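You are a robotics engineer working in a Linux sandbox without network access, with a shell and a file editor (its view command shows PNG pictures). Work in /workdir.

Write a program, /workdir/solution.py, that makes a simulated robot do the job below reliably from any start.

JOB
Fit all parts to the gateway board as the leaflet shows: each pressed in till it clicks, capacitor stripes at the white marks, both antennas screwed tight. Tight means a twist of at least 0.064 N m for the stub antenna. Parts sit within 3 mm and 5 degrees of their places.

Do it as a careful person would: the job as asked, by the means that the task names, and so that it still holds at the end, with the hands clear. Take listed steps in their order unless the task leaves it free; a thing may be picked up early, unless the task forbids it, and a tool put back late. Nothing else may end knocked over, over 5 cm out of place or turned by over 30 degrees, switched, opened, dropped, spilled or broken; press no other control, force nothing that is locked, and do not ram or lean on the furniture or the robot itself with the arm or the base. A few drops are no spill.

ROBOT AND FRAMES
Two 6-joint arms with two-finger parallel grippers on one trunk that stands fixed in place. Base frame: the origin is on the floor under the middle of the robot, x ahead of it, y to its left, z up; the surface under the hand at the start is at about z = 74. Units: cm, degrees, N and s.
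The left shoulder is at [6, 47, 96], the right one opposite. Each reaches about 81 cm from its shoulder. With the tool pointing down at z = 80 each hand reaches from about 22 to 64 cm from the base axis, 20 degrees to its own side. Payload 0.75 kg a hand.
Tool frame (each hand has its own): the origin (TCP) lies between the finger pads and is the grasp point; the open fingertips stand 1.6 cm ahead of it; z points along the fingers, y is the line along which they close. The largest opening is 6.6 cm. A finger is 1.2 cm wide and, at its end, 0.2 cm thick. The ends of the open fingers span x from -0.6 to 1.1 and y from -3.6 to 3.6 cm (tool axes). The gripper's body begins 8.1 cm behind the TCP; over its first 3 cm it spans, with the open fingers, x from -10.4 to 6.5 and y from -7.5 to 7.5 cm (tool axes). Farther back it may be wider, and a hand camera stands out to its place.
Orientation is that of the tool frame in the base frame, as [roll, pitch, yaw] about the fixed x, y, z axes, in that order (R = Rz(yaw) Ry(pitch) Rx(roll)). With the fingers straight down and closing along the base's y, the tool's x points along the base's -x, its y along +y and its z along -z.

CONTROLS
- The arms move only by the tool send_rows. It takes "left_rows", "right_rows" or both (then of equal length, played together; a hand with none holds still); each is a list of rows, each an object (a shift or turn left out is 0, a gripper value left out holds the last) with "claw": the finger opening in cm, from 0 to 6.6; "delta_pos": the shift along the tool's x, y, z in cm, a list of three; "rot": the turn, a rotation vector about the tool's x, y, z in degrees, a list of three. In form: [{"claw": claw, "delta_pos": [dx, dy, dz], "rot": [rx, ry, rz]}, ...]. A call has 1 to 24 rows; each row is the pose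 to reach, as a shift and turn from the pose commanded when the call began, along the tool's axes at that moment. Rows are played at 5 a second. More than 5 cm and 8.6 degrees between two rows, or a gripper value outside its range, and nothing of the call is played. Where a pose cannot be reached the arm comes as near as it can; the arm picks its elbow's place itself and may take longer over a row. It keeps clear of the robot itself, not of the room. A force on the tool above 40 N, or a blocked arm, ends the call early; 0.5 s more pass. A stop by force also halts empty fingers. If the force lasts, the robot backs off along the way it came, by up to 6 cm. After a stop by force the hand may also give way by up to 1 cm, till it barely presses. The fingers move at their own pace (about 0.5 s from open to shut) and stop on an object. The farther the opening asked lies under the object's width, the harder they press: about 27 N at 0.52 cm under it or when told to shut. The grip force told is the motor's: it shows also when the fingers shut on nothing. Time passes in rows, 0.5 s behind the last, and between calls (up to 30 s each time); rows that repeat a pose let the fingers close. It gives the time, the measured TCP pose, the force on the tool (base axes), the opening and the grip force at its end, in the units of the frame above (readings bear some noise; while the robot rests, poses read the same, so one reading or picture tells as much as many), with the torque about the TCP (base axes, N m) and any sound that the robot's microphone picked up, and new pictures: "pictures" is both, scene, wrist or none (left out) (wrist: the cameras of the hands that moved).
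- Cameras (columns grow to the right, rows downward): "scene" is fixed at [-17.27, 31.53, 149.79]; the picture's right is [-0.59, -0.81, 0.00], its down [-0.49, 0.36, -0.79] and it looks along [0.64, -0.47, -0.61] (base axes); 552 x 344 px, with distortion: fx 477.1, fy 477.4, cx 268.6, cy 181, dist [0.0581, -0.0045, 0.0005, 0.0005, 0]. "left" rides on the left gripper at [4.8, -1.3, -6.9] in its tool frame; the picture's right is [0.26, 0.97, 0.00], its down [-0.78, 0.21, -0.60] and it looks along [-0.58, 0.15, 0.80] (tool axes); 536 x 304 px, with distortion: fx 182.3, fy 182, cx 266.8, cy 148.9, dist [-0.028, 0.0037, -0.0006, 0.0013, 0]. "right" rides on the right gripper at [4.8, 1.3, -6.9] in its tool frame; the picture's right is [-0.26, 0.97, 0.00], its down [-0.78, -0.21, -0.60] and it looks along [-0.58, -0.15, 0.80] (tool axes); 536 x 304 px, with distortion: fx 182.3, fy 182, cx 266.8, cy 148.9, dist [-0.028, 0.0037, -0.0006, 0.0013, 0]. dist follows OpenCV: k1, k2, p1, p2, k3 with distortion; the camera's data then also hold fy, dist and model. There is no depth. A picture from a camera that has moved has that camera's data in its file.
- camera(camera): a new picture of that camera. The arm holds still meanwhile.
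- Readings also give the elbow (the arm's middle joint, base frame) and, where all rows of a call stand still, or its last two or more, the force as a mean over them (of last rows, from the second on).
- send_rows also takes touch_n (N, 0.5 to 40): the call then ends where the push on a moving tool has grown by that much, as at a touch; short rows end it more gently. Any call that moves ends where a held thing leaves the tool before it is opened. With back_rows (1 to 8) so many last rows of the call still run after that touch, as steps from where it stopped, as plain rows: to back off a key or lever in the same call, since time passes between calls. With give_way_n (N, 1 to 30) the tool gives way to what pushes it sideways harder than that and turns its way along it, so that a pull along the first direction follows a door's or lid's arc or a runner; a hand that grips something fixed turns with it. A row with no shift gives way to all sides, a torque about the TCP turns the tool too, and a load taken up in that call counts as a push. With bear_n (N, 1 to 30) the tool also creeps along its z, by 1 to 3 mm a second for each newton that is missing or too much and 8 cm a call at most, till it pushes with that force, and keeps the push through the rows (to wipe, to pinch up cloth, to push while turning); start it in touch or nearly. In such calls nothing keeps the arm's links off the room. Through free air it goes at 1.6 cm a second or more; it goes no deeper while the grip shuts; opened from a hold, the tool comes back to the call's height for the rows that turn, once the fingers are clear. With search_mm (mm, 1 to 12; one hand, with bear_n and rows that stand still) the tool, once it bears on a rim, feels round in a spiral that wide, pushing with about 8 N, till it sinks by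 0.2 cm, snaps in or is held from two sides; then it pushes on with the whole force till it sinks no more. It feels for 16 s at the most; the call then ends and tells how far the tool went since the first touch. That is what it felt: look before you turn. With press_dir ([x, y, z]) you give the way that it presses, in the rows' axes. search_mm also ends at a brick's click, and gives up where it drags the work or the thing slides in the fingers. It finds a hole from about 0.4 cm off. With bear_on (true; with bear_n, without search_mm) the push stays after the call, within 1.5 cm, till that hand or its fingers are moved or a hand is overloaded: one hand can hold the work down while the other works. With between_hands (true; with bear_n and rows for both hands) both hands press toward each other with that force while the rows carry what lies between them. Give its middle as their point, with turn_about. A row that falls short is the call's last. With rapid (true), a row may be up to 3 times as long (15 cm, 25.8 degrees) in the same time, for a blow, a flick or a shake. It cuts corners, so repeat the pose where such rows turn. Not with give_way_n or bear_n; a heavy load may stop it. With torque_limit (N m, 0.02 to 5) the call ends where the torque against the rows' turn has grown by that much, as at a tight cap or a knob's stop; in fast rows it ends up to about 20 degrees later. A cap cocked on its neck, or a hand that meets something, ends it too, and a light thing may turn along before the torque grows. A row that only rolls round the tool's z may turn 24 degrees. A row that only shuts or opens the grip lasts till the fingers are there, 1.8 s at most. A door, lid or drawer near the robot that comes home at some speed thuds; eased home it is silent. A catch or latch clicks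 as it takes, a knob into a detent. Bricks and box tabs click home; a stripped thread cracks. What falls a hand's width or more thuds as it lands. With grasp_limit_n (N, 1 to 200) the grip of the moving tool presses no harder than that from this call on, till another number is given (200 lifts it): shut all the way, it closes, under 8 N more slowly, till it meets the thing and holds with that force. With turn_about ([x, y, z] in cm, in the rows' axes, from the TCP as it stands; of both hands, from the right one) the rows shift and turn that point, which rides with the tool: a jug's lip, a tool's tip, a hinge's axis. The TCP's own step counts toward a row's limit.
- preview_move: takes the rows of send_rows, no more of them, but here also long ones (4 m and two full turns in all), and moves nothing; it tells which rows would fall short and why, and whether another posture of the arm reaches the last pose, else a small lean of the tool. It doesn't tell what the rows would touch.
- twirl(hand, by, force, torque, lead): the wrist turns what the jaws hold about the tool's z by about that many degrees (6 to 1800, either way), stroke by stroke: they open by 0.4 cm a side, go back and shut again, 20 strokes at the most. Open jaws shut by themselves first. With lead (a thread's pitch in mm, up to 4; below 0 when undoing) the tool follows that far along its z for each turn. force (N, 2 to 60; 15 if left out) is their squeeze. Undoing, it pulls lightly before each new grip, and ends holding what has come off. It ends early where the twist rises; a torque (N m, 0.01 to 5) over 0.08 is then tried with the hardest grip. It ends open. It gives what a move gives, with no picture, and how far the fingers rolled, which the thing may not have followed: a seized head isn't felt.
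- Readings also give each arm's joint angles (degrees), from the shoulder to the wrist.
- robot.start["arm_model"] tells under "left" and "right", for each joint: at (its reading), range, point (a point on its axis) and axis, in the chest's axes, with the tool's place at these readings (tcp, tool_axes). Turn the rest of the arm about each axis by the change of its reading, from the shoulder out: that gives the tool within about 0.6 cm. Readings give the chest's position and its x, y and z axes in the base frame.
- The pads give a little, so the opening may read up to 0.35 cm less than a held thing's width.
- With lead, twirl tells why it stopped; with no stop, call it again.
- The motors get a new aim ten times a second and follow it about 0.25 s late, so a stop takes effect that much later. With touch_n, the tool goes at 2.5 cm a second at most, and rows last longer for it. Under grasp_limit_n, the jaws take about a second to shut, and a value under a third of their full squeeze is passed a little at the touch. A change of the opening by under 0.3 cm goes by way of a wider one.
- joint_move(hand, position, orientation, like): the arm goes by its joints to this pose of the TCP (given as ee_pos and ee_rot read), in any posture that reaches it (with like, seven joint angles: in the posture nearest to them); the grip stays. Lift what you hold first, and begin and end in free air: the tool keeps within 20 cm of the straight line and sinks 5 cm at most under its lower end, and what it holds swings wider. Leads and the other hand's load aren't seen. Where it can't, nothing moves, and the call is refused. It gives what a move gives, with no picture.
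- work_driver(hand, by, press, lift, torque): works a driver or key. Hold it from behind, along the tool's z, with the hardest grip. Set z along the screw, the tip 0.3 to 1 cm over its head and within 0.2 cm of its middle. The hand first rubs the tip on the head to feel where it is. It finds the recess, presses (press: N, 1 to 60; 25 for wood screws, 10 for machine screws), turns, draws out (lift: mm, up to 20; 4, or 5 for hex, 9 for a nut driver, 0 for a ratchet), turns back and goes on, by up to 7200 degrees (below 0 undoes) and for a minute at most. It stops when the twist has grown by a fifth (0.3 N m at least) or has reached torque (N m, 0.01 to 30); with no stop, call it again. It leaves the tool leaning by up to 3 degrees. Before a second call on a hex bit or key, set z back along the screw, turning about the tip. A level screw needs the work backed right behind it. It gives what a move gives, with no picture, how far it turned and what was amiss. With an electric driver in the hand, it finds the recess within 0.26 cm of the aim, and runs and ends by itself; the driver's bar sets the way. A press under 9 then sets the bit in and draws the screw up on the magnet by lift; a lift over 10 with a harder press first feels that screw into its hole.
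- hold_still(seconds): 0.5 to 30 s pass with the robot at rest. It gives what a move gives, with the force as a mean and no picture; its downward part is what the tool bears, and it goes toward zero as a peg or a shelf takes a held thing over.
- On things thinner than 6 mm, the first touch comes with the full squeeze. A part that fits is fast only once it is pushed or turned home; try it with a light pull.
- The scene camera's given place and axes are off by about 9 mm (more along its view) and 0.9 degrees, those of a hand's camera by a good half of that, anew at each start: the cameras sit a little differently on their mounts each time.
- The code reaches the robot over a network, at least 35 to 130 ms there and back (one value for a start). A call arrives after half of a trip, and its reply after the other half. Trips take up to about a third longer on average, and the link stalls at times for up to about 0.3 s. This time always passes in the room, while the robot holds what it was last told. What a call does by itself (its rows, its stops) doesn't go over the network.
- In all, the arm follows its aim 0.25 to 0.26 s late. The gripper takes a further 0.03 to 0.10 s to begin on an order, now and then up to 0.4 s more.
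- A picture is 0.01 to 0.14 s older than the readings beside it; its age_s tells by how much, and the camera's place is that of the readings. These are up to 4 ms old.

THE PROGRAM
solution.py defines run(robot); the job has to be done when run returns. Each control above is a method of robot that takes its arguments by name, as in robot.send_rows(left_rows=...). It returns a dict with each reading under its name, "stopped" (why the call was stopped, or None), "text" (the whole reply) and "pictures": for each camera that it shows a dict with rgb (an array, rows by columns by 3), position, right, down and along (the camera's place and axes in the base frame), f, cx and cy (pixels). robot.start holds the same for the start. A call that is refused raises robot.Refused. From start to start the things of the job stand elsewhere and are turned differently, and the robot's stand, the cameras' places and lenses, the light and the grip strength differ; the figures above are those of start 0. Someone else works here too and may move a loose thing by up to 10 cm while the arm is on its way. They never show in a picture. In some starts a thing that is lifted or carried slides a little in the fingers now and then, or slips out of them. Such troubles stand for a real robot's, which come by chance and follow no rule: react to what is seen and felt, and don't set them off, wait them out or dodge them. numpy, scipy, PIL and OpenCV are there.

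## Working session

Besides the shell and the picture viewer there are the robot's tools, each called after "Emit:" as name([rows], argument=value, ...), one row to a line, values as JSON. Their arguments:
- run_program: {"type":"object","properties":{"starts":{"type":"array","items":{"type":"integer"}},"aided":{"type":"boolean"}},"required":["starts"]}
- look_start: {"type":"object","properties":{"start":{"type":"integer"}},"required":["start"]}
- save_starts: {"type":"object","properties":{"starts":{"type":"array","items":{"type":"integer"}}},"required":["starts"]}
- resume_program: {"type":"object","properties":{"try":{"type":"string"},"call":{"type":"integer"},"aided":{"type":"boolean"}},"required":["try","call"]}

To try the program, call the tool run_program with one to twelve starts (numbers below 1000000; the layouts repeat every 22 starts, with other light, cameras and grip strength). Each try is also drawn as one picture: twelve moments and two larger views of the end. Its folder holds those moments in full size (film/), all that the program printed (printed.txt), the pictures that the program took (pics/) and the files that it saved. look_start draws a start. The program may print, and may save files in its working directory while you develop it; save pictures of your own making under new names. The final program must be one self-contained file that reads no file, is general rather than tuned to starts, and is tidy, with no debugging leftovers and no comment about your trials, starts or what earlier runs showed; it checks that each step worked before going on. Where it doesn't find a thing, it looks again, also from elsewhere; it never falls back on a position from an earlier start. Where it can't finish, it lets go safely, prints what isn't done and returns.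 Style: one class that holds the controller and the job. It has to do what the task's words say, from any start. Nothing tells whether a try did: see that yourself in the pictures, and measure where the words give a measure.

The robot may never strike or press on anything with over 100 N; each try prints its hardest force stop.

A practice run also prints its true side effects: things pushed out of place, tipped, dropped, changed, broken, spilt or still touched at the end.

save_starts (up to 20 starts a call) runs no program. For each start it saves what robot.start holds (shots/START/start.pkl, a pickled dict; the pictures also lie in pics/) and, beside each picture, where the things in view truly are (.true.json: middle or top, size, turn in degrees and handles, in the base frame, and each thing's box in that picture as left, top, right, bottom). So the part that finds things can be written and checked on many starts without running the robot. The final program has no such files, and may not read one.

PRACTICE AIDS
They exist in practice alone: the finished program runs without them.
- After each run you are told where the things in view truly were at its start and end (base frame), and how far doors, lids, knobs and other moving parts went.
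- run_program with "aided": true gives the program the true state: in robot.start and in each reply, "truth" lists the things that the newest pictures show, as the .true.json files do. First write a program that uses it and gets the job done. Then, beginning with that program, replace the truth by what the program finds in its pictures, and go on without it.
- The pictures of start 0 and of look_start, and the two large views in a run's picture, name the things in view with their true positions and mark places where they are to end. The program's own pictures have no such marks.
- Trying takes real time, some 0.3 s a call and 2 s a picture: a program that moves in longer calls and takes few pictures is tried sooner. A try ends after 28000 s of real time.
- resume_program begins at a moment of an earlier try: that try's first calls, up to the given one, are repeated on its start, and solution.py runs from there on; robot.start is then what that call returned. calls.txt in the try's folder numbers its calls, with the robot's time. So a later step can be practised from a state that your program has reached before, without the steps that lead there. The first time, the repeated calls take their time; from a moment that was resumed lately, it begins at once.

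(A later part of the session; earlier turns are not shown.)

Emit:
run_program(starts=[25,33,35,36,37,38,39,40,45,49,54,63], aided=true)

```text
start 25: the program ran to its end; ended at 2183 s after 1201 calls; force stops 0; side effects: none; picture: runs/030_start25/film.png
truly, at the start (base frame, cm): medium shield can middle [51.9, 5.4, 75.1], turned 94.0 degrees; small shield can middle [60.4, -38.8, 74.9], turned -29.0 degrees; long shield can middle [66.0, -17.8, 74.6], turned -95.0 degrees; heat sink middle [36.0, -70.0, 75.0], turned -5.0 degrees; heat sink middle [34.2, 23.5, 75.0], turned -5.0 degrees; blade fuse middle [32.0, -23.7, 74.2], turned -51.0 degrees; blade fuse middle [49.0, 26.6, 74.2], turned -78.0 degrees; four-way terminal plug middle [61.8, 7.2, 74.7], turned 88.0 degrees; five-way terminal plug middle [40.5, -58.2, 75.7], turned 162.0 degrees; plug-in relay middle [48.4, 13.6, 76.2], turned -74.0 degrees; plug-in relay middle [29.5, -47.4, 75.7], turned -22.0 degrees; plug-in relay middle [31.4, -11.1, 75.7], turned -131.0 degrees; capacitor middle [72.4, -38.0, 75.1], turned -68.0 degrees; capacitor middle [57.3, -39.6, 75.7], turned -29.0 degrees; radio card middle [45.9, -49.6, 75.1], turned -125.0 degrees; radio card middle [48.0, -2.0, 75.1], turned 3.0 degrees
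truly, at the end (base frame, cm): medium shield can middle [53.8, -14.0, 77.2], turned -90.0 degrees; small shield can middle [53.8, -19.2, 77.2], turned 0.0 degrees; long shield can middle [53.8, -25.2, 77.2], turned -90.0 degrees; heat sink middle [48.0, -16.2, 77.9], turned -90.0 degrees; heat sink middle [48.0, -21.6, 77.9], turned 89.0 degrees; blade fuse middle [42.4, -21.6, 77.9], turned -90.0 degrees; blade fuse middle [42.3, -24.2, 77.8], turned -90.0 degrees; three-way terminal plug middle [41.9, -8.5, 77.9], turned -89.0 degrees; four-way terminal plug middle [41.9, -12.6, 78.0], turned -90.0 degrees; five-way terminal plug middle [41.9, -17.4, 78.0], turned -90.0 degrees; plug-in relay middle [42.4, -27.0, 78.5], turned 90.0 degrees; plug-in relay middle [42.3, -32.2, 78.5], turned -90.0 degrees; plug-in relay middle [42.3, -29.6, 78.5], turned 90.0 degrees; capacitor middle [47.9, -11.5, 77.9], turned -90.0 degrees; capacitor middle [47.9, -8.1, 77.8], turned -90.0 degrees; radio card middle [48.0, -26.8, 78.6], turned -90.0 degrees
All parts clicked in, and both antennas are tight.
t 2183.2 seated 19

start 33: the program ran to its end; ended at 2716 s after 1470 calls; force stops 0; side effects: none; picture: runs/030_start33/film.png
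truly, at the start (base frame, cm): medium shield can middle [57.9, 28.7, 75.1], turned 24.0 degrees; small shield can middle [60.1, -24.9, 74.6], turned -94.0 degrees; long shield can middle [27.1, 14.1, 74.6], turned 13.0 degrees; heat sink middle [66.5, -42.3, 75.0], turned 178.0 degrees; heat sink middle [68.8, 17.3, 75.0], turned 51.0 degrees; blade fuse middle [55.1, -41.5, 74.7], turned 85.0 degrees; blade fuse middle [35.8, 7.7, 74.2], turned 5.0 degrees; three-way terminal plug middle [35.0, -31.6, 75.2], turned -174.0 degrees; four-way terminal plug middle [50.2, 28.5, 75.7], turned 86.0 degrees; five-way terminal plug middle [40.6, -29.7, 75.7], turned 20.0 degrees; plug-in relay middle [61.3, 9.3, 75.7], turned 9.0 degrees; plug-in relay middle [50.3, -49.1, 76.2], turned -34.0 degrees; plug-in relay middle [30.6, 22.7, 75.7], turned 147.0 degrees; capacitor middle [60.9, -34.0, 75.1], turned 65.0 degrees; capacitor middle [52.7, -26.9, 75.1], turned -94.0 degrees; radio card middle [26.9, -12.6, 74.6], turned -29.0 degrees
truly, at the end (base frame, cm): medium shield can middle [53.8, -4.0, 77.2], turned -90.0 degrees; small shield can middle [53.8, -9.2, 77.2], turned -90.0 degrees; long shield can middle [53.8, -15.2, 77.2], turned -90.0 degrees; heat sink middle [48.0, -6.2, 77.9], turned -90.0 degrees; heat sink middle [45.7, -11.3, 77.9], turned 88.0 degrees; blade fuse middle [42.3, -11.6, 77.8], turned -90.0 degrees; blade fuse middle [42.4, -14.2, 77.8], turned 90.0 degrees; three-way terminal plug middle [41.9, 1.5, 78.0], turned -89.0 degrees; four-way terminal plug middle [41.9, -2.5, 77.9], turned -90.0 degrees; five-way terminal plug middle [41.9, -7.4, 78.0], turned -90.0 degrees; plug-in relay middle [42.3, -22.2, 78.5], turned 90.0 degrees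; plug-in relay middle [42.3, -17.0, 78.5], turned 90.0 degrees; plug-in relay middle [42.3, -19.6, 78.5], turned 90.0 degrees; capacitor middle [47.9, 1.9, 77.8], turned -90.0 degrees; capacitor middle [47.9, -1.5, 77.9], turned -90.0 degrees; radio card middle [48.0, -16.8, 78.6], turned -90.0 degrees
Not done: heat sink in U2.
t 2715.8 seated 18

start 35: the program ran to its end; ended at 2200 s after 1202 calls; force stops 0; side effects: none; picture: runs/030_start35/film.png
truly, at the start (base frame, cm): medium shield can middle [47.0, 25.2, 74.6], turned -152.0 degrees; small shield can middle [51.2, -77.8, 74.6], turned -57.0 degrees; long shield can middle [69.6, -22.1, 74.6], turned -81.0 degrees; heat sink middle [40.1, -29.9, 75.0], turned 54.0 degrees; heat sink middle [57.4, 0.5, 75.5], turned -23.0 degrees; blade fuse middle [56.2, -74.9, 74.2], turned 23.0 degrees; blade fuse middle [40.1, -0.5, 74.2], turned -11.0 degrees; three-way terminal plug middle [60.8, -41.7, 74.9], turned -180.0 degrees; four-way terminal plug middle [31.3, 2.3, 75.2], turned 35.0 degrees; five-way terminal plug middle [67.1, -28.2, 75.2], turned -173.0 degrees; plug-in relay middle [52.3, -6.1, 75.3], turned -50.0 degrees; plug-in relay middle [39.1, -75.4, 75.7], turned 58.0 degrees; plug-in relay middle [66.6, 8.2, 74.8], turned -172.0 degrees; capacitor middle [64.0, -59.3, 75.5], turned 134.0 degrees; capacitor middle [44.5, -42.0, 75.4], turned 123.0 degrees; radio card middle [35.8, -38.3, 74.6], turned -27.0 degrees
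truly, at the end (base frame, cm): medium shield can middle [58.8, -19.0, 77.2], turned 90.0 degrees; small shield can middle [58.8, -24.2, 77.2], turned 0.0 degrees; long shield can middle [58.8, -30.2, 77.2], turned -90.0 degrees; heat sink middle [53.0, -26.6, 77.9], turned -90.0 degrees; heat sink middle [53.0, -21.2, 77.9], turned -90.0 degrees; three-way terminal plug middle [47.0, -13.4, 77.9], turned -90.0 degrees; four-way terminal plug middle [46.9, -17.5, 78.0], turned -90.0 degrees; five-way terminal plug middle [46.9, -22.3, 77.9], turned -91.0 degrees; plug-in relay middle [47.4, -34.6, 78.5], turned -90.0 degrees; plug-in relay middle [47.4, -32.0, 78.5], turned 90.0 degrees; plug-in relay middle [47.4, -37.2, 78.5], turned -90.0 degrees; capacitor middle [53.0, -13.1, 77.9], turned -90.0 degrees; capacitor middle [53.0, -16.5, 77.8], turned -90.0 degrees; radio card middle [53.0, -31.8, 78.6], turned -90.0 degrees; radio card middle [53.0, -36.4, 78.6], turned -90.0 degrees; stub antenna middle [59.0, -37.0, 79.9], turned -39.0 degrees
All parts clicked in, and both antennas are tight.
t 2199.8 seated 19

start 36: the program ran to its end; ended at 2443 s after 1310 calls; force stops 1, the hardest at 40 N; side effects: none; picture: runs/030_start36/film.png
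truly, at the start (base frame, cm): medium shield can middle [51.0, 26.2, 75.1], turned -107.0 degrees; small shield can middle [33.8, -32.4, 74.6], turned -18.0 degrees; long shield can middle [29.8, 37.0, 74.6], turned 4.0 degrees; heat sink middle [60.2, -33.5, 75.3], turned -113.0 degrees; heat sink middle [31.9, 25.4, 75.0], turned 11.0 degrees; blade fuse middle [47.6, -42.1, 74.7], turned 33.0 degrees; blade fuse middle [64.9, 22.2, 74.2], turned -106.0 degrees; three-way terminal plug middle [60.8, -23.1, 75.2], turned 175.0 degrees; four-way terminal plug middle [62.5, 7.9, 75.2], turned 63.0 degrees; five-way terminal plug middle [34.7, -21.1, 75.2], turned -117.0 degrees; plug-in relay middle [29.3, 1.3, 75.7], turned -117.0 degrees; plug-in relay middle [56.9, -52.5, 76.2], turned 26.0 degrees; plug-in relay middle [34.4, 42.1, 75.7], turned -88.0 degrees; capacitor middle [47.7, -32.7, 76.1], turned -166.0 degrees; capacitor middle [48.6, -40.1, 75.6], turned 63.0 degrees; radio card middle [48.9, -56.2, 74.9], turned -97.0 degrees
truly, at the end (base frame, cm): medium shield can middle [53.8, -4.0, 77.2], turned 90.0 degrees; small shield can middle [53.8, -9.2, 77.2], turned 90.0 degrees; long shield can middle [53.8, -15.2, 77.2], turned 90.0 degrees; heat sink middle [45.4, -11.1, 77.9], turned -91.0 degrees; heat sink middle [48.0, -6.2, 77.9], turned -91.0 degrees; blade fuse middle [42.4, -11.6, 77.8], turned 90.0 degrees; blade fuse middle [42.3, -14.2, 77.8], turned 90.0 degrees; three-way terminal plug middle [42.0, 1.6, 77.9], turned -91.0 degrees; four-way terminal plug middle [41.9, -2.5, 77.9], turned -90.0 degrees; five-way terminal plug middle [41.9, -7.3, 77.9], turned -90.0 degrees; plug-in relay middle [42.3, -22.2, 78.5], turned -90.0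 degrees; plug-in relay middle [42.4, -17.0, 78.5], turned 90.0 degrees; plug-in relay middle [42.4, -19.6, 78.5], turned 90.0 degrees; capacitor middle [48.0, 1.9, 77.9], turned -90.0 degrees; capacitor middle [48.0, -1.5, 77.8], turned -90.0 degrees; radio card middle [48.0, -16.8, 78.6], turned -90.0 degrees
Not done: heat sink in U2.
t 2442.5 seated 18

start 37: the program ran to its end; ended at 2032 s after 1152 calls; force stops 2, the hardest at 43 N; side effects: none; picture: runs/030_start37/film.png
truly, at the start (base frame, cm): medium shield can middle [63.9, 8.5, 74.6], turned -170.0 degrees; small shield can middle [34.7, -23.6, 74.6], turned -173.0 degrees; long shield can middle [50.0, 12.7, 75.1], turned -3.0 degrees; heat sink middle [63.9, -32.2, 75.0], turned -9.0 degrees; heat sink middle [28.6, 20.7, 75.0], turned 94.0 degrees; blade fuse middle [31.5, 6.9, 74.2], turned -17.0 degrees; three-way terminal plug middle [27.7, -47.3, 75.2], turned -175.0 degrees; four-way terminal plug middle [36.0, -13.5, 75.2], turned 82.0 degrees; five-way terminal plug middle [41.7, -69.1, 75.2], turned -86.0 degrees; plug-in relay middle [35.4, -0.8, 75.7], turned -148.0 degrees; plug-in relay middle [45.4, -47.0, 76.2], turned -103.0 degrees; plug-in relay middle [54.1, 0.6, 76.2], turned 131.0 degrees; capacitor middle [68.6, -41.4, 75.1], turned 98.0 degrees; capacitor middle [38.3, -41.7, 75.1], turned 40.0 degrees; radio card middle [54.8, -44.1, 75.1], turned 167.0 degrees; radio card middle [56.8, 21.7, 75.1], turned 111.0 degrees
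truly, at the end (base frame, cm): medium shield can middle [53.8, -14.0, 77.2], turned -90.0 degrees; small shield can middle [53.8, -19.2, 77.2], turned -180.0 degrees; long shield can middle [53.8, -25.2, 77.2], turned -90.0 degrees; heat sink middle [48.0, -16.2, 77.9], turned 90.0 degrees; heat sink middle [48.0, -21.6, 77.9], turned 90.0 degrees; blade fuse middle [42.3, -21.6, 77.8], turned -90.0 degrees; blade fuse middle [42.3, -24.2, 77.8], turned -90.0 degrees; three-way terminal plug middle [41.9, -8.5, 78.0], turned -90.0 degrees; four-way terminal plug middle [41.9, -12.6, 77.9], turned -90.0 degrees; five-way terminal plug middle [41.9, -17.4, 78.0], turned -90.0 degrees; plug-in relay middle [42.3, -29.6, 78.5], turned 90.0 degrees; plug-in relay middle [42.3, -32.2, 78.5], turned 90.0 degrees; plug-in relay middle [42.3, -27.0, 78.6], turned 90.0 degrees; capacitor middle [47.9, -8.1, 77.8], turned -90.0 degrees; capacitor middle [47.9, -11.5, 77.9], turned -90.0 degrees; radio card middle [48.0, -26.8, 78.6], turned -90.0 degrees
All parts clicked in, and both antennas are tight.
t 2032.0 seated 19

start 38: the program ran to its end; ended at 2964 s after 1662 calls; force stops 1, the hardest at 40 N; side effects: none; picture: runs/030_start38/film.png
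truly, at the start (base frame, cm): medium shield can middle [34.5, 0.2, 74.6], turned -119.0 degrees; small shield can middle [62.1, -5.2, 74.6], turned -168.0 degrees; long shield can middle [33.2, 13.7, 74.6], turned -101.0 degrees; heat sink middle [31.7, -31.3, 75.0], turned 154.0 degrees; heat sink middle [31.7, 21.8, 75.0], turned -97.0 degrees; blade fuse middle [69.3, -47.0, 74.2], turned -82.0 degrees; blade fuse middle [52.7, 19.5, 74.7], turned 36.0 degrees; three-way terminal plug middle [43.1, -29.3, 75.7], turned -122.0 degrees; four-way terminal plug middle [39.6, 20.0, 75.6], turned 161.0 degrees; five-way terminal plug middle [35.7, -57.8, 75.2], turned -164.0 degrees; plug-in relay middle [45.5, 27.5, 76.2], turned -148.0 degrees; plug-in relay middle [47.2, -63.4, 75.7], turned 2.0 degrees; plug-in relay middle [29.4, -7.9, 75.7], turned 177.0 degrees; capacitor middle [64.8, -23.3, 75.1], turned 39.0 degrees; capacitor middle [34.0, -13.9, 75.1], turned -101.0 degrees; radio card middle [59.9, -43.2, 74.9], turned 17.0 degrees
truly, at the end (base frame, cm): medium shield can middle [53.8, -4.0, 77.2], turned -89.0 degrees; small shield can middle [53.8, -9.2, 77.2], turned -90.0 degrees; long shield can middle [53.8, -15.2, 77.2], turned -90.0 degrees; heat sink middle [48.0, -6.2, 77.9], turned -90.0 degrees; heat sink middle [46.3, -10.7, 78.1], turned 109.0 degrees; blade fuse middle [42.4, -11.6, 77.8], turned 90.0 degrees; blade fuse middle [42.4, -14.2, 77.8], turned 90.0 degrees; three-way terminal plug middle [42.0, 1.6, 77.9], turned -90.0 degrees; four-way terminal plug middle [42.0, -2.4, 77.9], turned -89.0 degrees; five-way terminal plug middle [42.0, -7.3, 77.9], turned -90.0 degrees; plug-in relay middle [42.5, -17.0, 78.6], turned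 -90.0 degrees; plug-in relay middle [42.4, -19.6, 78.5], turned 90.0 degrees; plug-in relay middle [42.4, -22.2, 78.5], turned -90.0 degrees; capacitor middle [48.0, -1.5, 77.8], turned -90.0 degrees; capacitor middle [48.0, 1.9, 77.8], turned -90.0 degrees; radio card middle [48.0, -16.8, 78.6], turned -90.0 degrees
Not done: heat sink in U2.
t 2964.2 seated 18

start 39: the program ran to its end; ended at 2040 s after 1065 calls; force stops 0; side effects: none; picture: runs/030_start39/film.png
truly, at the start (base frame, cm): medium shield can middle [58.4, 12.8, 75.1], turned 90.0 degrees; small shield can middle [54.0, -60.8, 75.1], turned -157.0 degrees; long shield can middle [29.6, 7.5, 74.6], turned 161.0 degrees; heat sink middle [70.9, -43.8, 75.0], turned -135.0 degrees; heat sink middle [50.7, 17.6, 75.5], turned -144.0 degrees; blade fuse middle [28.8, -45.1, 74.2], turned -153.0 degrees; blade fuse middle [39.4, 4.5, 74.5], turned 6.0 degrees; three-way terminal plug middle [62.0, -26.5, 75.2], turned 111.0 degrees; four-way terminal plug middle [61.9, -10.4, 75.2], turned 59.0 degrees; five-way terminal plug middle [61.8, -60.2, 75.2], turned 110.0 degrees; plug-in relay middle [62.7, 5.8, 74.8], turned -117.0 degrees; plug-in relay middle [33.9, -62.9, 75.7], turned 74.0 degrees; plug-in relay middle [35.4, -8.0, 75.7], turned 152.0 degrees; capacitor middle [57.9, -38.7, 75.6], turned -10.0 degrees; capacitor middle [30.0, -33.0, 75.1], turned 72.0 degrees; radio card middle [39.4, -44.2, 74.9], turned 81.0 degrees
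truly, at the end (base frame, cm): medium shield can middle [53.8, -14.0, 77.2], turned -91.0 degrees; small shield can middle [53.8, -19.2, 77.2], turned 180.0 degrees; long shield can middle [53.8, -25.2, 77.2], turned 91.0 degrees; heat sink middle [48.0, -16.2, 77.9], turned -91.0 degrees; heat sink middle [48.0, -21.6, 77.9], turned -90.0 degrees; blade fuse middle [42.4, -21.6, 77.8], turned -90.0 degrees; blade fuse middle [42.3, -24.2, 77.8], turned -90.0 degrees; three-way terminal plug middle [41.9, -8.5, 77.9], turned -90.0 degrees; four-way terminal plug middle [41.9, -12.6, 77.9], turned -90.0 degrees; five-way terminal plug middle [41.9, -17.4, 78.0], turned -90.0 degrees; plug-in relay middle [42.4, -32.2, 78.5], turned -90.0 degrees; plug-in relay middle [42.3, -27.0, 78.5], turned -90.0 degrees; plug-in relay middle [42.3, -29.6, 78.5], turned -90.0 degrees; capacitor middle [47.9, -8.1, 77.8], turned -90.0 degrees; capacitor middle [47.9, -11.5, 77.8], turned -90.0 degrees; radio card middle [48.0, -26.8, 78.6], turned -90.0 degrees
All parts clicked in, and both antennas are tight.
t 2039.8 seated 19

start 40: the program ran to its end; ended at 1948 s after 1036 calls; force stops 0; side effects: none; picture: runs/030_start40/film.png
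truly, at the start (base frame, cm): medium shield can middle [40.6, -1.1, 74.6], turned -77.0 degrees; small shield can middle [70.7, -23.9, 74.6], turned 138.0 degrees; long shield can middle [38.2, -19.7, 74.6], turned 123.0 degrees; heat sink middle [50.7, -71.2, 75.3], turned -137.0 degrees; heat sink middle [51.3, 6.5, 75.5], turned -170.0 degrees; blade fuse middle [53.5, -55.1, 74.7], turned -62.0 degrees; blade fuse middle [51.4, 0.0, 74.7], turned 60.0 degrees; three-way terminal plug middle [29.7, -39.6, 75.2], turned -152.0 degrees; four-way terminal plug middle [69.2, -17.2, 75.2], turned -36.0 degrees; five-way terminal plug middle [68.8, -40.8, 75.2], turned -35.0 degrees; plug-in relay middle [35.1, 20.2, 75.7], turned 170.0 degrees; plug-in relay middle [49.4, -64.8, 76.2], turned 1.0 degrees; plug-in relay middle [54.2, 14.9, 76.2], turned 67.0 degrees; capacitor middle [53.5, -52.1, 75.6], turned -142.0 degrees; capacitor middle [29.2, -28.6, 75.1], turned -175.0 degrees; radio card middle [52.3, -64.2, 75.5], turned 11.0 degrees
truly, at the end (base frame, cm): medium shield can middle [58.8, -19.0, 77.2], turned -90.0 degrees; small shield can middle [58.8, -24.2, 77.2], turned 180.0 degrees; long shield can middle [58.8, -30.2, 77.2], turned -90.0 degrees; heat sink middle [53.0, -26.6, 77.9], turned -90.0 degrees; heat sink middle [53.0, -21.2, 77.9], turned -90.0 degrees; blade fuse middle [47.3, -26.6, 77.8], turned 90.0 degrees; blade fuse middle [47.3, -29.2, 77.8], turned 90.0 degrees; three-way terminal plug middle [46.9, -13.4, 77.9], turned -90.0 degrees; four-way terminal plug middle [46.9, -17.5, 77.9], turned -90.0 degrees; five-way terminal plug middle [46.9, -22.3, 78.0], turned -90.0 degrees; plug-in relay middle [47.4, -32.0, 78.5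], turned -90.0 degrees; plug-in relay middle [47.4, -34.6, 78.5], turned -90.0 degrees; plug-in relay middle [47.4, -37.2, 78.5], turned -90.0 degrees; capacitor middle [52.9, -13.1, 77.8], turned -90.0 degrees; capacitor middle [52.9, -16.5, 77.9], turned -90.0 degrees; radio card middle [53.0, -31.8, 78.6], turned -90.0 degrees
All parts clicked in, and both antennas are tight.
t 1948.0 seated 19

start 45: the program ran to its end; ended at 2182 s after 1258 calls; force stops 0; side effects: none; picture: runs/030_start45/film.png
truly, at the start (base frame, cm): medium shield can middle [49.6, 20.3, 74.6], turned -151.0 degrees; small shield can middle [44.0, -75.7, 75.0], turned 128.0 degrees; long shield can middle [60.8, 3.9, 74.9], turned 37.0 degrees; heat sink middle [67.7, -52.5, 75.0], turned -16.0 degrees; heat sink middle [49.5, 3.3, 75.5], turned -75.0 degrees; blade fuse middle [30.9, -31.5, 74.2], turned 113.0 degrees; blade fuse middle [35.8, -38.5, 74.2], turned -142.0 degrees; three-way terminal plug middle [33.3, -64.0, 75.2], turned -55.0 degrees; four-way terminal plug middle [55.7, 18.9, 75.2], turned -78.0 degrees; five-way terminal plug middle [63.0, -42.1, 75.2], turned -118.0 degrees; plug-in relay middle [53.7, -3.9, 76.2], turned 158.0 degrees; plug-in relay middle [46.7, -47.5, 75.2], turned 90.0 degrees; plug-in relay middle [62.1, -6.4, 75.7], turned -148.0 degrees; capacitor middle [51.3, -52.6, 76.2], turned 26.0 degrees; capacitor middle [30.6, -51.6, 75.1], turned 127.0 degrees; radio card middle [50.7, -59.5, 75.1], turned -103.0 degrees
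truly, at the end (base frame, cm): medium shield can middle [53.8, -24.0, 77.2], turned 90.0 degrees; small shield can middle [53.8, -29.2, 77.2], turned -90.0 degrees; long shield can middle [53.8, -35.2, 77.2], turned -90.0 degrees; heat sink middle [48.0, -26.2, 77.9], turned -89.0 degrees; heat sink middle [48.0, -31.6, 77.9], turned 90.0 degrees; three-way terminal plug middle [41.9, -18.4, 78.0], turned -90.0 degrees; four-way terminal plug middle [41.9, -22.6, 78.0], turned -90.0 degrees; five-way terminal plug middle [41.9, -27.4, 78.0], turned -90.0 degrees; plug-in relay middle [42.3, -37.0, 78.5], turned -90.0 degrees; plug-in relay middle [42.4, -42.2, 78.5], turned -90.0 degrees; plug-in relay middle [42.4, -39.6, 78.5], turned -90.0 degrees; capacitor middle [48.0, -21.5, 77.8], turned -90.0 degrees; capacitor middle [47.9, -18.1, 77.8], turned -90.0 degrees; radio card middle [48.0, -36.8, 78.7], turned -90.0 degrees; radio card middle [48.0, -41.4, 78.6], turned -90.0 degrees; stub antenna middle [54.0, -18.0, 79.9], turned -62.0 degrees
All parts clicked in, and both antennas are tight.
t 2181.8 seated 19

start 49: the program ran to its end; ended at 1738 s after 938 calls; force stops 0; side effects: none; picture: runs/030_start49/film.png
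truly, at the start (base frame, cm): medium shield can middle [69.8, -26.5, 74.6], turned -134.0 degrees; small shield can middle [51.0, -79.6, 75.1], turned 122.0 degrees; long shield can middle [68.3, -11.6, 74.6], turned 27.0 degrees; heat sink middle [66.4, -83.6, 75.0], turned 139.0 degrees; heat sink middle [30.1, -21.0, 75.0], turned 88.0 degrees; blade fuse middle [25.9, -62.5, 74.2], turned -50.0 degrees; blade fuse middle [42.6, -28.2, 74.6], turned -13.0 degrees; three-way terminal plug middle [70.0, -36.4, 75.2], turned 76.0 degrees; four-way terminal plug middle [38.0, -14.1, 75.2], turned -117.0 degrees; five-way terminal plug middle [58.9, -68.4, 75.7], turned -129.0 degrees; plug-in relay middle [51.0, -1.3, 76.2], turned 72.0 degrees; plug-in relay middle [41.2, -82.8, 75.7], turned -106.0 degrees; plug-in relay middle [54.9, 14.1, 75.7], turned -67.0 degrees; capacitor middle [65.1, -63.6, 75.1], turned -10.0 degrees; capacitor middle [55.9, -58.6, 76.2], turned -45.0 degrees; radio card middle [30.2, -74.7, 74.6], turned -112.0 degrees
truly, at the end (base frame, cm): medium shield can middle [58.8, -29.0, 77.2], turned -91.0 degrees; small shield can middle [58.8, -34.2, 77.2], turned -90.0 degrees; long shield can middle [58.8, -40.2, 77.2], turned 90.0 degrees; heat sink middle [53.0, -36.6, 77.9], turned 90.0 degrees; heat sink middle [53.0, -31.2, 77.9], turned -90.0 degrees; three-way terminal plug middle [47.0, -23.4, 77.9], turned -91.0 degrees; four-way terminal plug middle [46.9, -27.5, 78.0], turned -90.0 degrees; five-way terminal plug middle [46.9, -32.3, 78.0], turned -89.0 degrees; plug-in relay middle [47.4, -42.0, 78.5], turned -90.0 degrees; plug-in relay middle [47.4, -44.6, 78.6], turned -90.0 degrees; plug-in relay middle [47.4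, -47.2, 78.5], turned 90.0 degrees; capacitor middle [53.0, -26.5, 77.9], turned -90.0 degrees; capacitor middle [53.0, -23.1, 77.8], turned -90.0 degrees; radio card middle [53.0, -41.8, 78.6], turned -90.0 degrees; radio card middle [53.0, -46.4, 78.6], turned -90.0 degrees; stub antenna middle [59.0, -47.0, 79.9], turned 122.0 degrees
All parts clicked in, and both antennas are tight.
t 1738.1 seated 19

start 54: the program ran to its end; ended at 1290 s after 555 calls; force stops 0; side effects: none; picture: runs/030_start54/film.png
truly, at the start (base frame, cm): medium shield can middle [33.5, 13.1, 74.6], turned 105.0 degrees; small shield can middle [30.5, -55.0, 74.6], turned -62.0 degrees; long shield can middle [65.7, -8.2, 74.6], turned -140.0 degrees; heat sink middle [55.0, -53.0, 75.5], turned -178.0 degrees; heat sink middle [58.5, 8.7, 75.5], turned -88.0 degrees; blade fuse middle [65.2, -42.3, 74.2], turned -14.0 degrees; blade fuse middle [68.2, -17.5, 74.2], turned 88.0 degrees; three-way terminal plug middle [48.9, -63.8, 75.7], turned -146.0 degrees; four-way terminal plug middle [56.6, 1.6, 75.7], turned 43.0 degrees; five-way terminal plug middle [69.1, -28.2, 75.2], turned 104.0 degrees; plug-in relay middle [43.8, 27.0, 75.7], turned 20.0 degrees; plug-in relay middle [51.2, -68.6, 76.2], turned 0.0 degrees; plug-in relay middle [54.6, 24.8, 75.2], turned 167.0 degrees; capacitor middle [60.5, -53.1, 76.4], turned -90.0 degrees; capacitor middle [35.3, -41.9, 75.1], turned 73.0 degrees; radio card middle [35.9, -74.9, 74.6], turned 137.0 degrees
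truly, at the end (base frame, cm): medium shield can middle [50.2, -20.0, 77.7], turned 88.0 degrees; small shield can middle [50.0, -25.2, 77.7], turned 178.0 degrees; long shield can middle [49.9, -31.2, 77.7], turned -92.0 degrees; heat sink middle [44.2, -27.4, 78.4], turned 88.0 degrees; heat sink middle [44.3, -22.0, 78.4], turned -92.0 degrees; blade fuse middle [38.5, -27.2, 78.3], turned -92.0 degrees; three-way terminal plug middle [48.9, -63.8, 75.7], turned -146.0 degrees; four-way terminal plug middle [56.6, 1.6, 75.7], turned 43.0 degrees; five-way terminal plug middle [69.1, -28.2, 75.2], turned 104.0 degrees; plug-in relay middle [43.8, 27.0, 75.7], turned 20.0 degrees; plug-in relay middle [51.2, -68.6, 76.2], turned 0.0 degrees; plug-in relay middle [54.6, 24.8, 75.2], turned 167.0 degrees; capacitor middle [60.5, -53.1, 76.4], turned -90.0 degrees; capacitor middle [35.3, -41.9, 75.1], turned 73.0 degrees; radio card middle [35.9, -74.9, 74.6], turned 137.0 degrees; radio card middle [43.6, -2.2, 74.6], turned 104.0 degrees
ENOUGH
t 1290.3 seated 6

start 63: the program ran to its end; ended at 1831 s after 994 calls; force stops 0; side effects: none; picture: runs/030_start63/film.png
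truly, at the start (base frame, cm): medium shield can middle [28.3, 16.9, 74.6], turned 145.0 degrees; small shield can middle [49.2, -81.0, 74.6], turned 120.0 degrees; long shield can middle [63.3, -39.6, 74.6], turned 18.0 degrees; heat sink middle [39.4, -74.4, 75.4], turned -19.0 degrees; heat sink middle [31.6, -15.9, 75.0], turned 26.0 degrees; blade fuse middle [63.9, -33.1, 74.2], turned -160.0 degrees; blade fuse middle [64.9, -21.0, 74.2], turned -58.0 degrees; three-way terminal plug middle [46.3, -72.4, 75.7], turned -96.0 degrees; four-way terminal plug middle [48.8, -0.6, 75.7], turned 89.0 degrees; five-way terminal plug middle [59.6, -48.5, 75.6], turned -4.0 degrees; plug-in relay middle [58.5, -2.0, 76.2], turned -158.0 degrees; plug-in relay middle [25.9, -51.1, 75.7], turned 25.0 degrees; plug-in relay middle [46.9, 17.9, 75.7], turned -25.0 degrees; capacitor middle [66.4, -63.0, 75.1], turned 26.0 degrees; capacitor middle [29.9, -47.3, 75.1], turned 28.0 degrees; radio card middle [39.4, -55.5, 74.9], turned -64.0 degrees
truly, at the end (base frame, cm): medium shield can middle [53.8, -24.0, 77.2], turned -90.0 degrees; small shield can middle [53.8, -29.2, 77.2], turned -180.0 degrees; long shield can middle [53.8, -35.2, 77.2], turned 90.0 degrees; heat sink middle [48.0, -31.6, 77.9], turned 90.0 degrees; heat sink middle [48.0, -26.2, 77.9], turned 90.0 degrees; blade fuse middle [42.3, -31.6, 77.8], turned -90.0 degrees; blade fuse middle [42.4, -34.2, 77.8], turned -90.0 degrees; three-way terminal plug middle [41.9, -18.5, 78.0], turned -90.0 degrees; four-way terminal plug middle [41.9, -22.5, 77.9], turned -90.0 degrees; five-way terminal plug middle [41.9, -27.3, 78.0], turned -90.0 degrees; plug-in relay middle [42.3, -37.0, 78.5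], turned -90.0 degrees; plug-in relay middle [42.3, -42.2, 78.6], turned 90.0 degrees; plug-in relay middle [42.3, -39.6, 78.5], turned 90.0 degrees; capacitor middle [47.9, -18.1, 77.9], turned -90.0 degrees; capacitor middle [48.0, -21.5, 77.8], turned -90.0 degrees; radio card middle [48.0, -36.9, 78.6], turned -90.0 degrees
All parts clicked in, and both antennas are tight.
t 1830.7 seated 19
```

```bash
cd /workdir; dev/sm2.sh 030_start{25,33,35,36,37,38,39,40,45,49,54,63}
```

```text
== 030_start25
loncan@63 smacan@83 medcan@124 heasin@163 heasin@186 SHOVE@215 POP@222 PRESS_TOP ('small can', np.True_, []) (0.2s) PRESS_TOP ('heat sink', np.False_, []) (0.2s) PRESS_TOP ('heat sink', np.True_, []) (0.2s) snatch blufus@326 redfus@365 5-wplu@390 snatch 3-wplu@473 4-wplu@517 rel@562 rel@589 rel@616 cap@656 cap@758x2 orarad@788 purrad@838 ant@861 screwr ant@1019 screwr search@1170 search@1179 heasin@1196 real 3311.285959005356 cpu 125.270496238 mem 256 END 1201 2183.2
== 030_start33
medcan@83 loncan@110 smacan@132 heasin@180x2 heasin@206 POP@219 POP@234 PRESS_TOP ('medium can', np.True_, []) (0.3s) PRESS_TOP ('small can', np.True_, []) (0.2s) PRESS_TOP ('heat sink', np.False_, []) (0.2s) PRESS_TOP ('heat sink', np.False_, []) (0.2s) blufus@324 redfus@361x2(NO CLICK) redfus@390x2(NO CLICK) PRESS_TOP ('red fuse', False, []) (0.3s) search@418 snatch 
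  !433 the red fuse is not gripped as it should be; 
  !450 the red fuse is not gripped as it should be; snatch redfus@506 4-wplu@529 5-wplu@557 3-wplu@581 rel@607 rel@677 rel@705(NO CLICK) PRESS_TOP ('relay', True, ['snap']) (0.2s) cap@786 cap@820x2 orarad@850 purrad@892 ant@914 screwl ant@1123x4 screwr search@1259 search@1262 search@1270 heasin@1286 search@1298 search@1306 search@1312 search@1316 search@1358 search@1392 search@1435 search@1469 real 4027.4781160354614 cpu 156.61379521 mem 276 END 1470 2715.8
== 030_start35
smacan@80(NO CLICK) PRESS_TOP ('small can', True, ['snap']) (0.2s) loncan@132 medcan@157 heasin@184 heasin@207 POP@236 SHOVE@239 SHOVE@255 POP@269 PRESS_TOP ('small can', np.True_, []) (0.2s) PRESS_TOP ('medium can', np.True_, []) (0.2s) PRESS_TOP ('heat sink', True, ['snap']) (0.2s) PRESS_TOP ('heat sink', np.True_, []) (0.2s) blufus@359 redfus@401 4-wplu@428 5-wplu@456 search@463 3-wplu@538 rel@567 snatch rel@613 snatch rel@675 cap@737 cap@790 orarad@830 purrad@880 ant@900 screwr ant@1048 screwr real 3334.646491765976 cpu 130.484393714 mem 270 END 1202 2199.8
== 030_start36
loncan@89 smacan@109 medcan@152 heasin@174 heasin@214 POP@226 
  !244 the heat sink is not gripped as it should be; PRESS_TOP ('small can', np.True_, []) (0.3s) PRESS_TOP ('heat sink', np.False_, []) (0.2s) PRESS_TOP ('heat sink', np.True_, []) (0.2s) snatch blufus@345 snatch redfus@399 5-wplu@424 3-wplu@451 4-wplu@494 rel@521 rel@564 rel@593 cap@613 cap@650x2 
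  !687 the orange radio card does not sit in the hand as planned; snatch purrad@755 orarad@786 ant@805 screwl ant@987 screwr search@1122 search@1125 search@1132 search@1136 search@1144 search@1148 search@1193 search@1229 search@1265 search@1308 real 3707.352259874344 cpu 124.486517154 mem 337 END 1310 2442.5
== 030_start37
snatch smacan@85 medcan@143 loncan@167 heasin@207 heasin@229 POP@242 POP@256 SHOVE@275 PRESS_TOP ('small can', np.True_, []) (0.2s) PRESS_TOP ('medium can', np.True_, []) (0.2s) PRESS_TOP ('heat sink', np.False_, []) (0.2s) PRESS_TOP ('heat sink', np.False_, []) (0.2s) blufus@372 redfus@397 3-wplu@418 5-wplu@451 4-wplu@476 rel@511x2 SHOVE@529 rel@552 rel@579 cap@658 cap@682 orarad@706 search@714 purrad@753 ant@784x2 screwr ant@937 screwr 
  !1100 the heat sink is not gripped as it should be; heasin@1125 heasin@1146 real 3391.0024740695953 cpu 107.272052998 mem 297 END 1152 2032.0
== 030_start38
snatch smacan@88 medcan@112 loncan@141(NO CLICK) PRESS_TOP ('long can', True, ['snap']) (0.2s) heasin@191 heasin@214 POP@223 PRESS_TOP ('small can', np.True_, []) (0.2s) PRESS_TOP ('heat sink', np.False_, []) (0.2s) PRESS_TOP ('heat sink', np.True_, []) (0.2s) snatch redfus@327 blufus@371 5-wplu@395 4-wplu@420 3-wplu@443 rel@490 rel@516 rel@536 cap@589 cap@636(NO CLICK) 
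  !639 the capacitor has shifted in the fingers; cap@690 purrad@733 orarad@760 ant@781 screwr ant@932 screwl screwl screwl 
  !1489 the heat sink is not gripped as it should be; search@1498 search@1531 search@1573 search@1614 search@1661 real 4498.289650678635 cpu 130.139760403 mem 283 END 1662 2964.2
== 030_start39
loncan@71 POP@114 medcan@114(NO CLICK) PRESS_TOP ('medium can', True, ['snap']) (0.3s) smacan@151 heasin@193 search@206 search@208 search@214 heasin@235 blufus@281 redfus@327 5-wplu@350 3-wplu@376 4-wplu@401 rel@425 rel@449 snatch rel@514 
  !528 the capacitor's stripe cannot be made out; 
  !533 the right arm did not get where it was sent; cap@608x2 cap@646 orarad@689 search@699 search@703 purrad@749 ant@770 screwr ant@909 screwr real 3206.73167181015 cpu 122.945784127 mem 258 END 1065 2039.8
== 030_start40
loncan@74 smacan@98 medcan@121 heasin@145 heasin@185 
  !192 the blue fuse has been moved; snatch blufus@232 redfus@259 5-wplu@285 snatch 4-wplu@329 3-wplu@357 rel@402 rel@423 rel@466 cap@487 cap@528 snatch purrad@601 orarad@662 ant@729x4 screwr ant@878 screwr real 3215.6317343711853 cpu 128.980695035 mem 276 END 1036 1948.0
== 030_start45
medcan@85 loncan@128 smacan@148 
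  !155 the heat sink has been moved; heasin@175 POP@199 heasin@199(NO CLICK) POP@210 
  !227 the heat sink is not gripped as it should be; PRESS_TOP ('small can', np.True_, []) (0.3s) PRESS_TOP ('heat sink', np.True_, []) (0.2s) PRESS_TOP ('heat sink', np.False_, []) (0.2s) blufus@296(NO CLICK) PRESS_TOP ('blue fuse', True, ['snap']) (0.2s) redfus@327 3-wplu@353 4-wplu@401 5-wplu@437x2 rel@497x4(NO CLICK) 
  !519 the relay does not go into K1; rel@556x3 rel@579 rel@633 cap@679x2 cap@704 
  !736 the right arm did not get where it was sent; purrad@777x2 orarad@820 ant@844 screwr ant@996(NO CLICK) ant@1016x2(NO CLICK) ant@1048x3(NO CLICK) 
  !1052 the antenna does not go into ANT1; ant@1100x3 screwr search@1235 heasin@1253 real 3377.6344356536865 cpu 102.620608171 mem 275 END 1258 2181.8
== 030_start49
medcan@73 loncan@100 smacan@124 heasin@148 heasin@172 blufus@202(NO CLICK) blufus@218(NO CLICK) PRESS_TOP ('blue fuse', False, []) (0.2s) search@248 blufus@272 search@279 redfus@302 4-wplu@329 3-wplu@355 5-wplu@382 rel@427x3 rel@465 rel@495 
  !520 the capacitor's stripe cannot be made out; cap@551 cap@575 orarad@598 purrad@624 ant@643 screwr ant@805 screwr real 2863.2981848716736 cpu 105.598612403 mem 239 END 938 1738.1
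== 030_start54
smacan@72 snatch loncan@114(NO CLICK) PRESS_TOP ('long can', True, ['snap']) (0.3s) medcan@150(NO CLICK) PRESS_TOP ('medium can', True, ['snap']) (0.2s) heasin@180 heasin@220 snatch blufus@273(NO CLICK) PRESS_TOP ('blue fuse', False, []) (0.2s) redfus@321 search@334 search@343 snatch 
  !358 the blue fuse is not gripped as it should be; search@413 snatch 
  !438 the board cannot be made out; 
  !444 the board cannot be made out; search@450 
  !455 the board cannot be made out; search@460 
  !465 the board cannot be made out; search@469 
  !474 the board cannot be made out; search@480 
  !485 the board cannot be made out; search@489 
  !494 the board cannot be made out; search@500 
  !505 the board cannot be made out; search@511 
  !516 the board cannot be made out; search@520 
  !525 the board cannot be made out; search@530 
  !535 the board cannot be made out; search@539 
  !544 the board cannot be made out; search@550 
  !555 the board cannot be made out; real 1738.38964509964 cpu 235.994654342 mem 300 END 555 1290.3
== 030_start63
smacan@73 loncan@95 medcan@139 heasin@160 heasin@180 snatch blufus@222 redfus@263 5-wplu@287 4-wplu@310 3-wplu@336 
  !362 the relay has shifted in the fingers; rel@391x2 rel@436 rel@470x2 cap@527 cap@583 orarad@607 snatch purrad@667 ant@686 screwr ant@859 screwr real 3112.0545551776886 cpu 111.858428039 mem 249 END 994 1830.7
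```

```bash
cd /workdir; for s in 25 33 35 36 37 38 45 54; do echo == $s; grep -n "DISPLACE\|LOCATE_BOARD\|SHOVE_BOARD\|NO HANDLE\|DRAW_BACK True" runs/030_start$s/log.txt | awk '{ $1=""; print }' | sed 's/([0-9.]*s)//' | uniq -c | cut -c1-90 | head -24; done
```

```text
== 25
      1  U1 [ 0.41 0. 1.1 0. 0. -0.53]
      1  [ 0.34 -0.02 0.25 0.25 -1.59 -0.35] 
      1  True 
      1  [0. 0. 0. 0. 0. 0.] 
      1  U2 [0.4 0.01 1.1 0. 0. 1.96]
      3  [0. 0. 0. 0. 0. 0.] 
== 33
      1  [0. 0. 0. 0. 0. 0.] 
      1  U1 [-0.69 -0.31 1.1 0. 0. -0.98]
      1  [0. 0. 0. 0. 0. 0.] 
      1  U2 [-0.41 -0.25 1.1 0. 0. 1.03]
      8  [0. 0. 0. 0. 0. 0.] 
== 35
      1  U1 [-0.74 0.2 1.1 0. 0. 1.79]
      1  [-0.77 0.14 0.47 0.56 2.02 1.92] 
      1  True 
      1  [ 0.01 0.25 0.24 1.31 -0.14 0.03] 
      1  True 
      1  [0. 0. 0. 0. 0. 0.] 
      1  U1 [ 0.25 0.17 1.1 0. 0. -0.19]
      1  [0. 0. 0. 0. 0. 0.] 
== 36
      1  U2 [-0.6 0.45 1.1 0. 0. -0.39]
      3  [0. 0. 0. 0. 0. 0.] 
== 37
      1  U2 [-0.18 -0.28 1.1 0. 0. 0.81]
      1  [0. 0. 0. 0. 0. 0.] 
      1  U1 [-0.22 0.48 1.1 0. 0. 1.92]
      1  [-0.01 0.16 0.25 1.17 -0.11 0.16] 
      1  True 
      1  [0. 0. 0. 0. 0. 0.] 
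      1  [-0.48 -0. 0.21 -0.2 1.78 0.32] 
      1  True 
      5  [0. 0. 0. 0. 0. 0.] 
== 38
      1  U2 [0. 0.66 1.1 0. 0. 0.54]
      1  [0. 0. 0. 0. 0. 0.] 
      1  U2 [ 0.29 -0.13 1.1 0. 0. 1.34]
      3  [0. 0. 0. 0. 0. 0.] 
== 45
      1  U2 [-0.67 -0.12 1.1 0. 0. 1.25]
     10  [0. 0. 0. 0. 0. 0.] 
== 54
      1  [0. 0. 0. 0. 0. 0.] 
```

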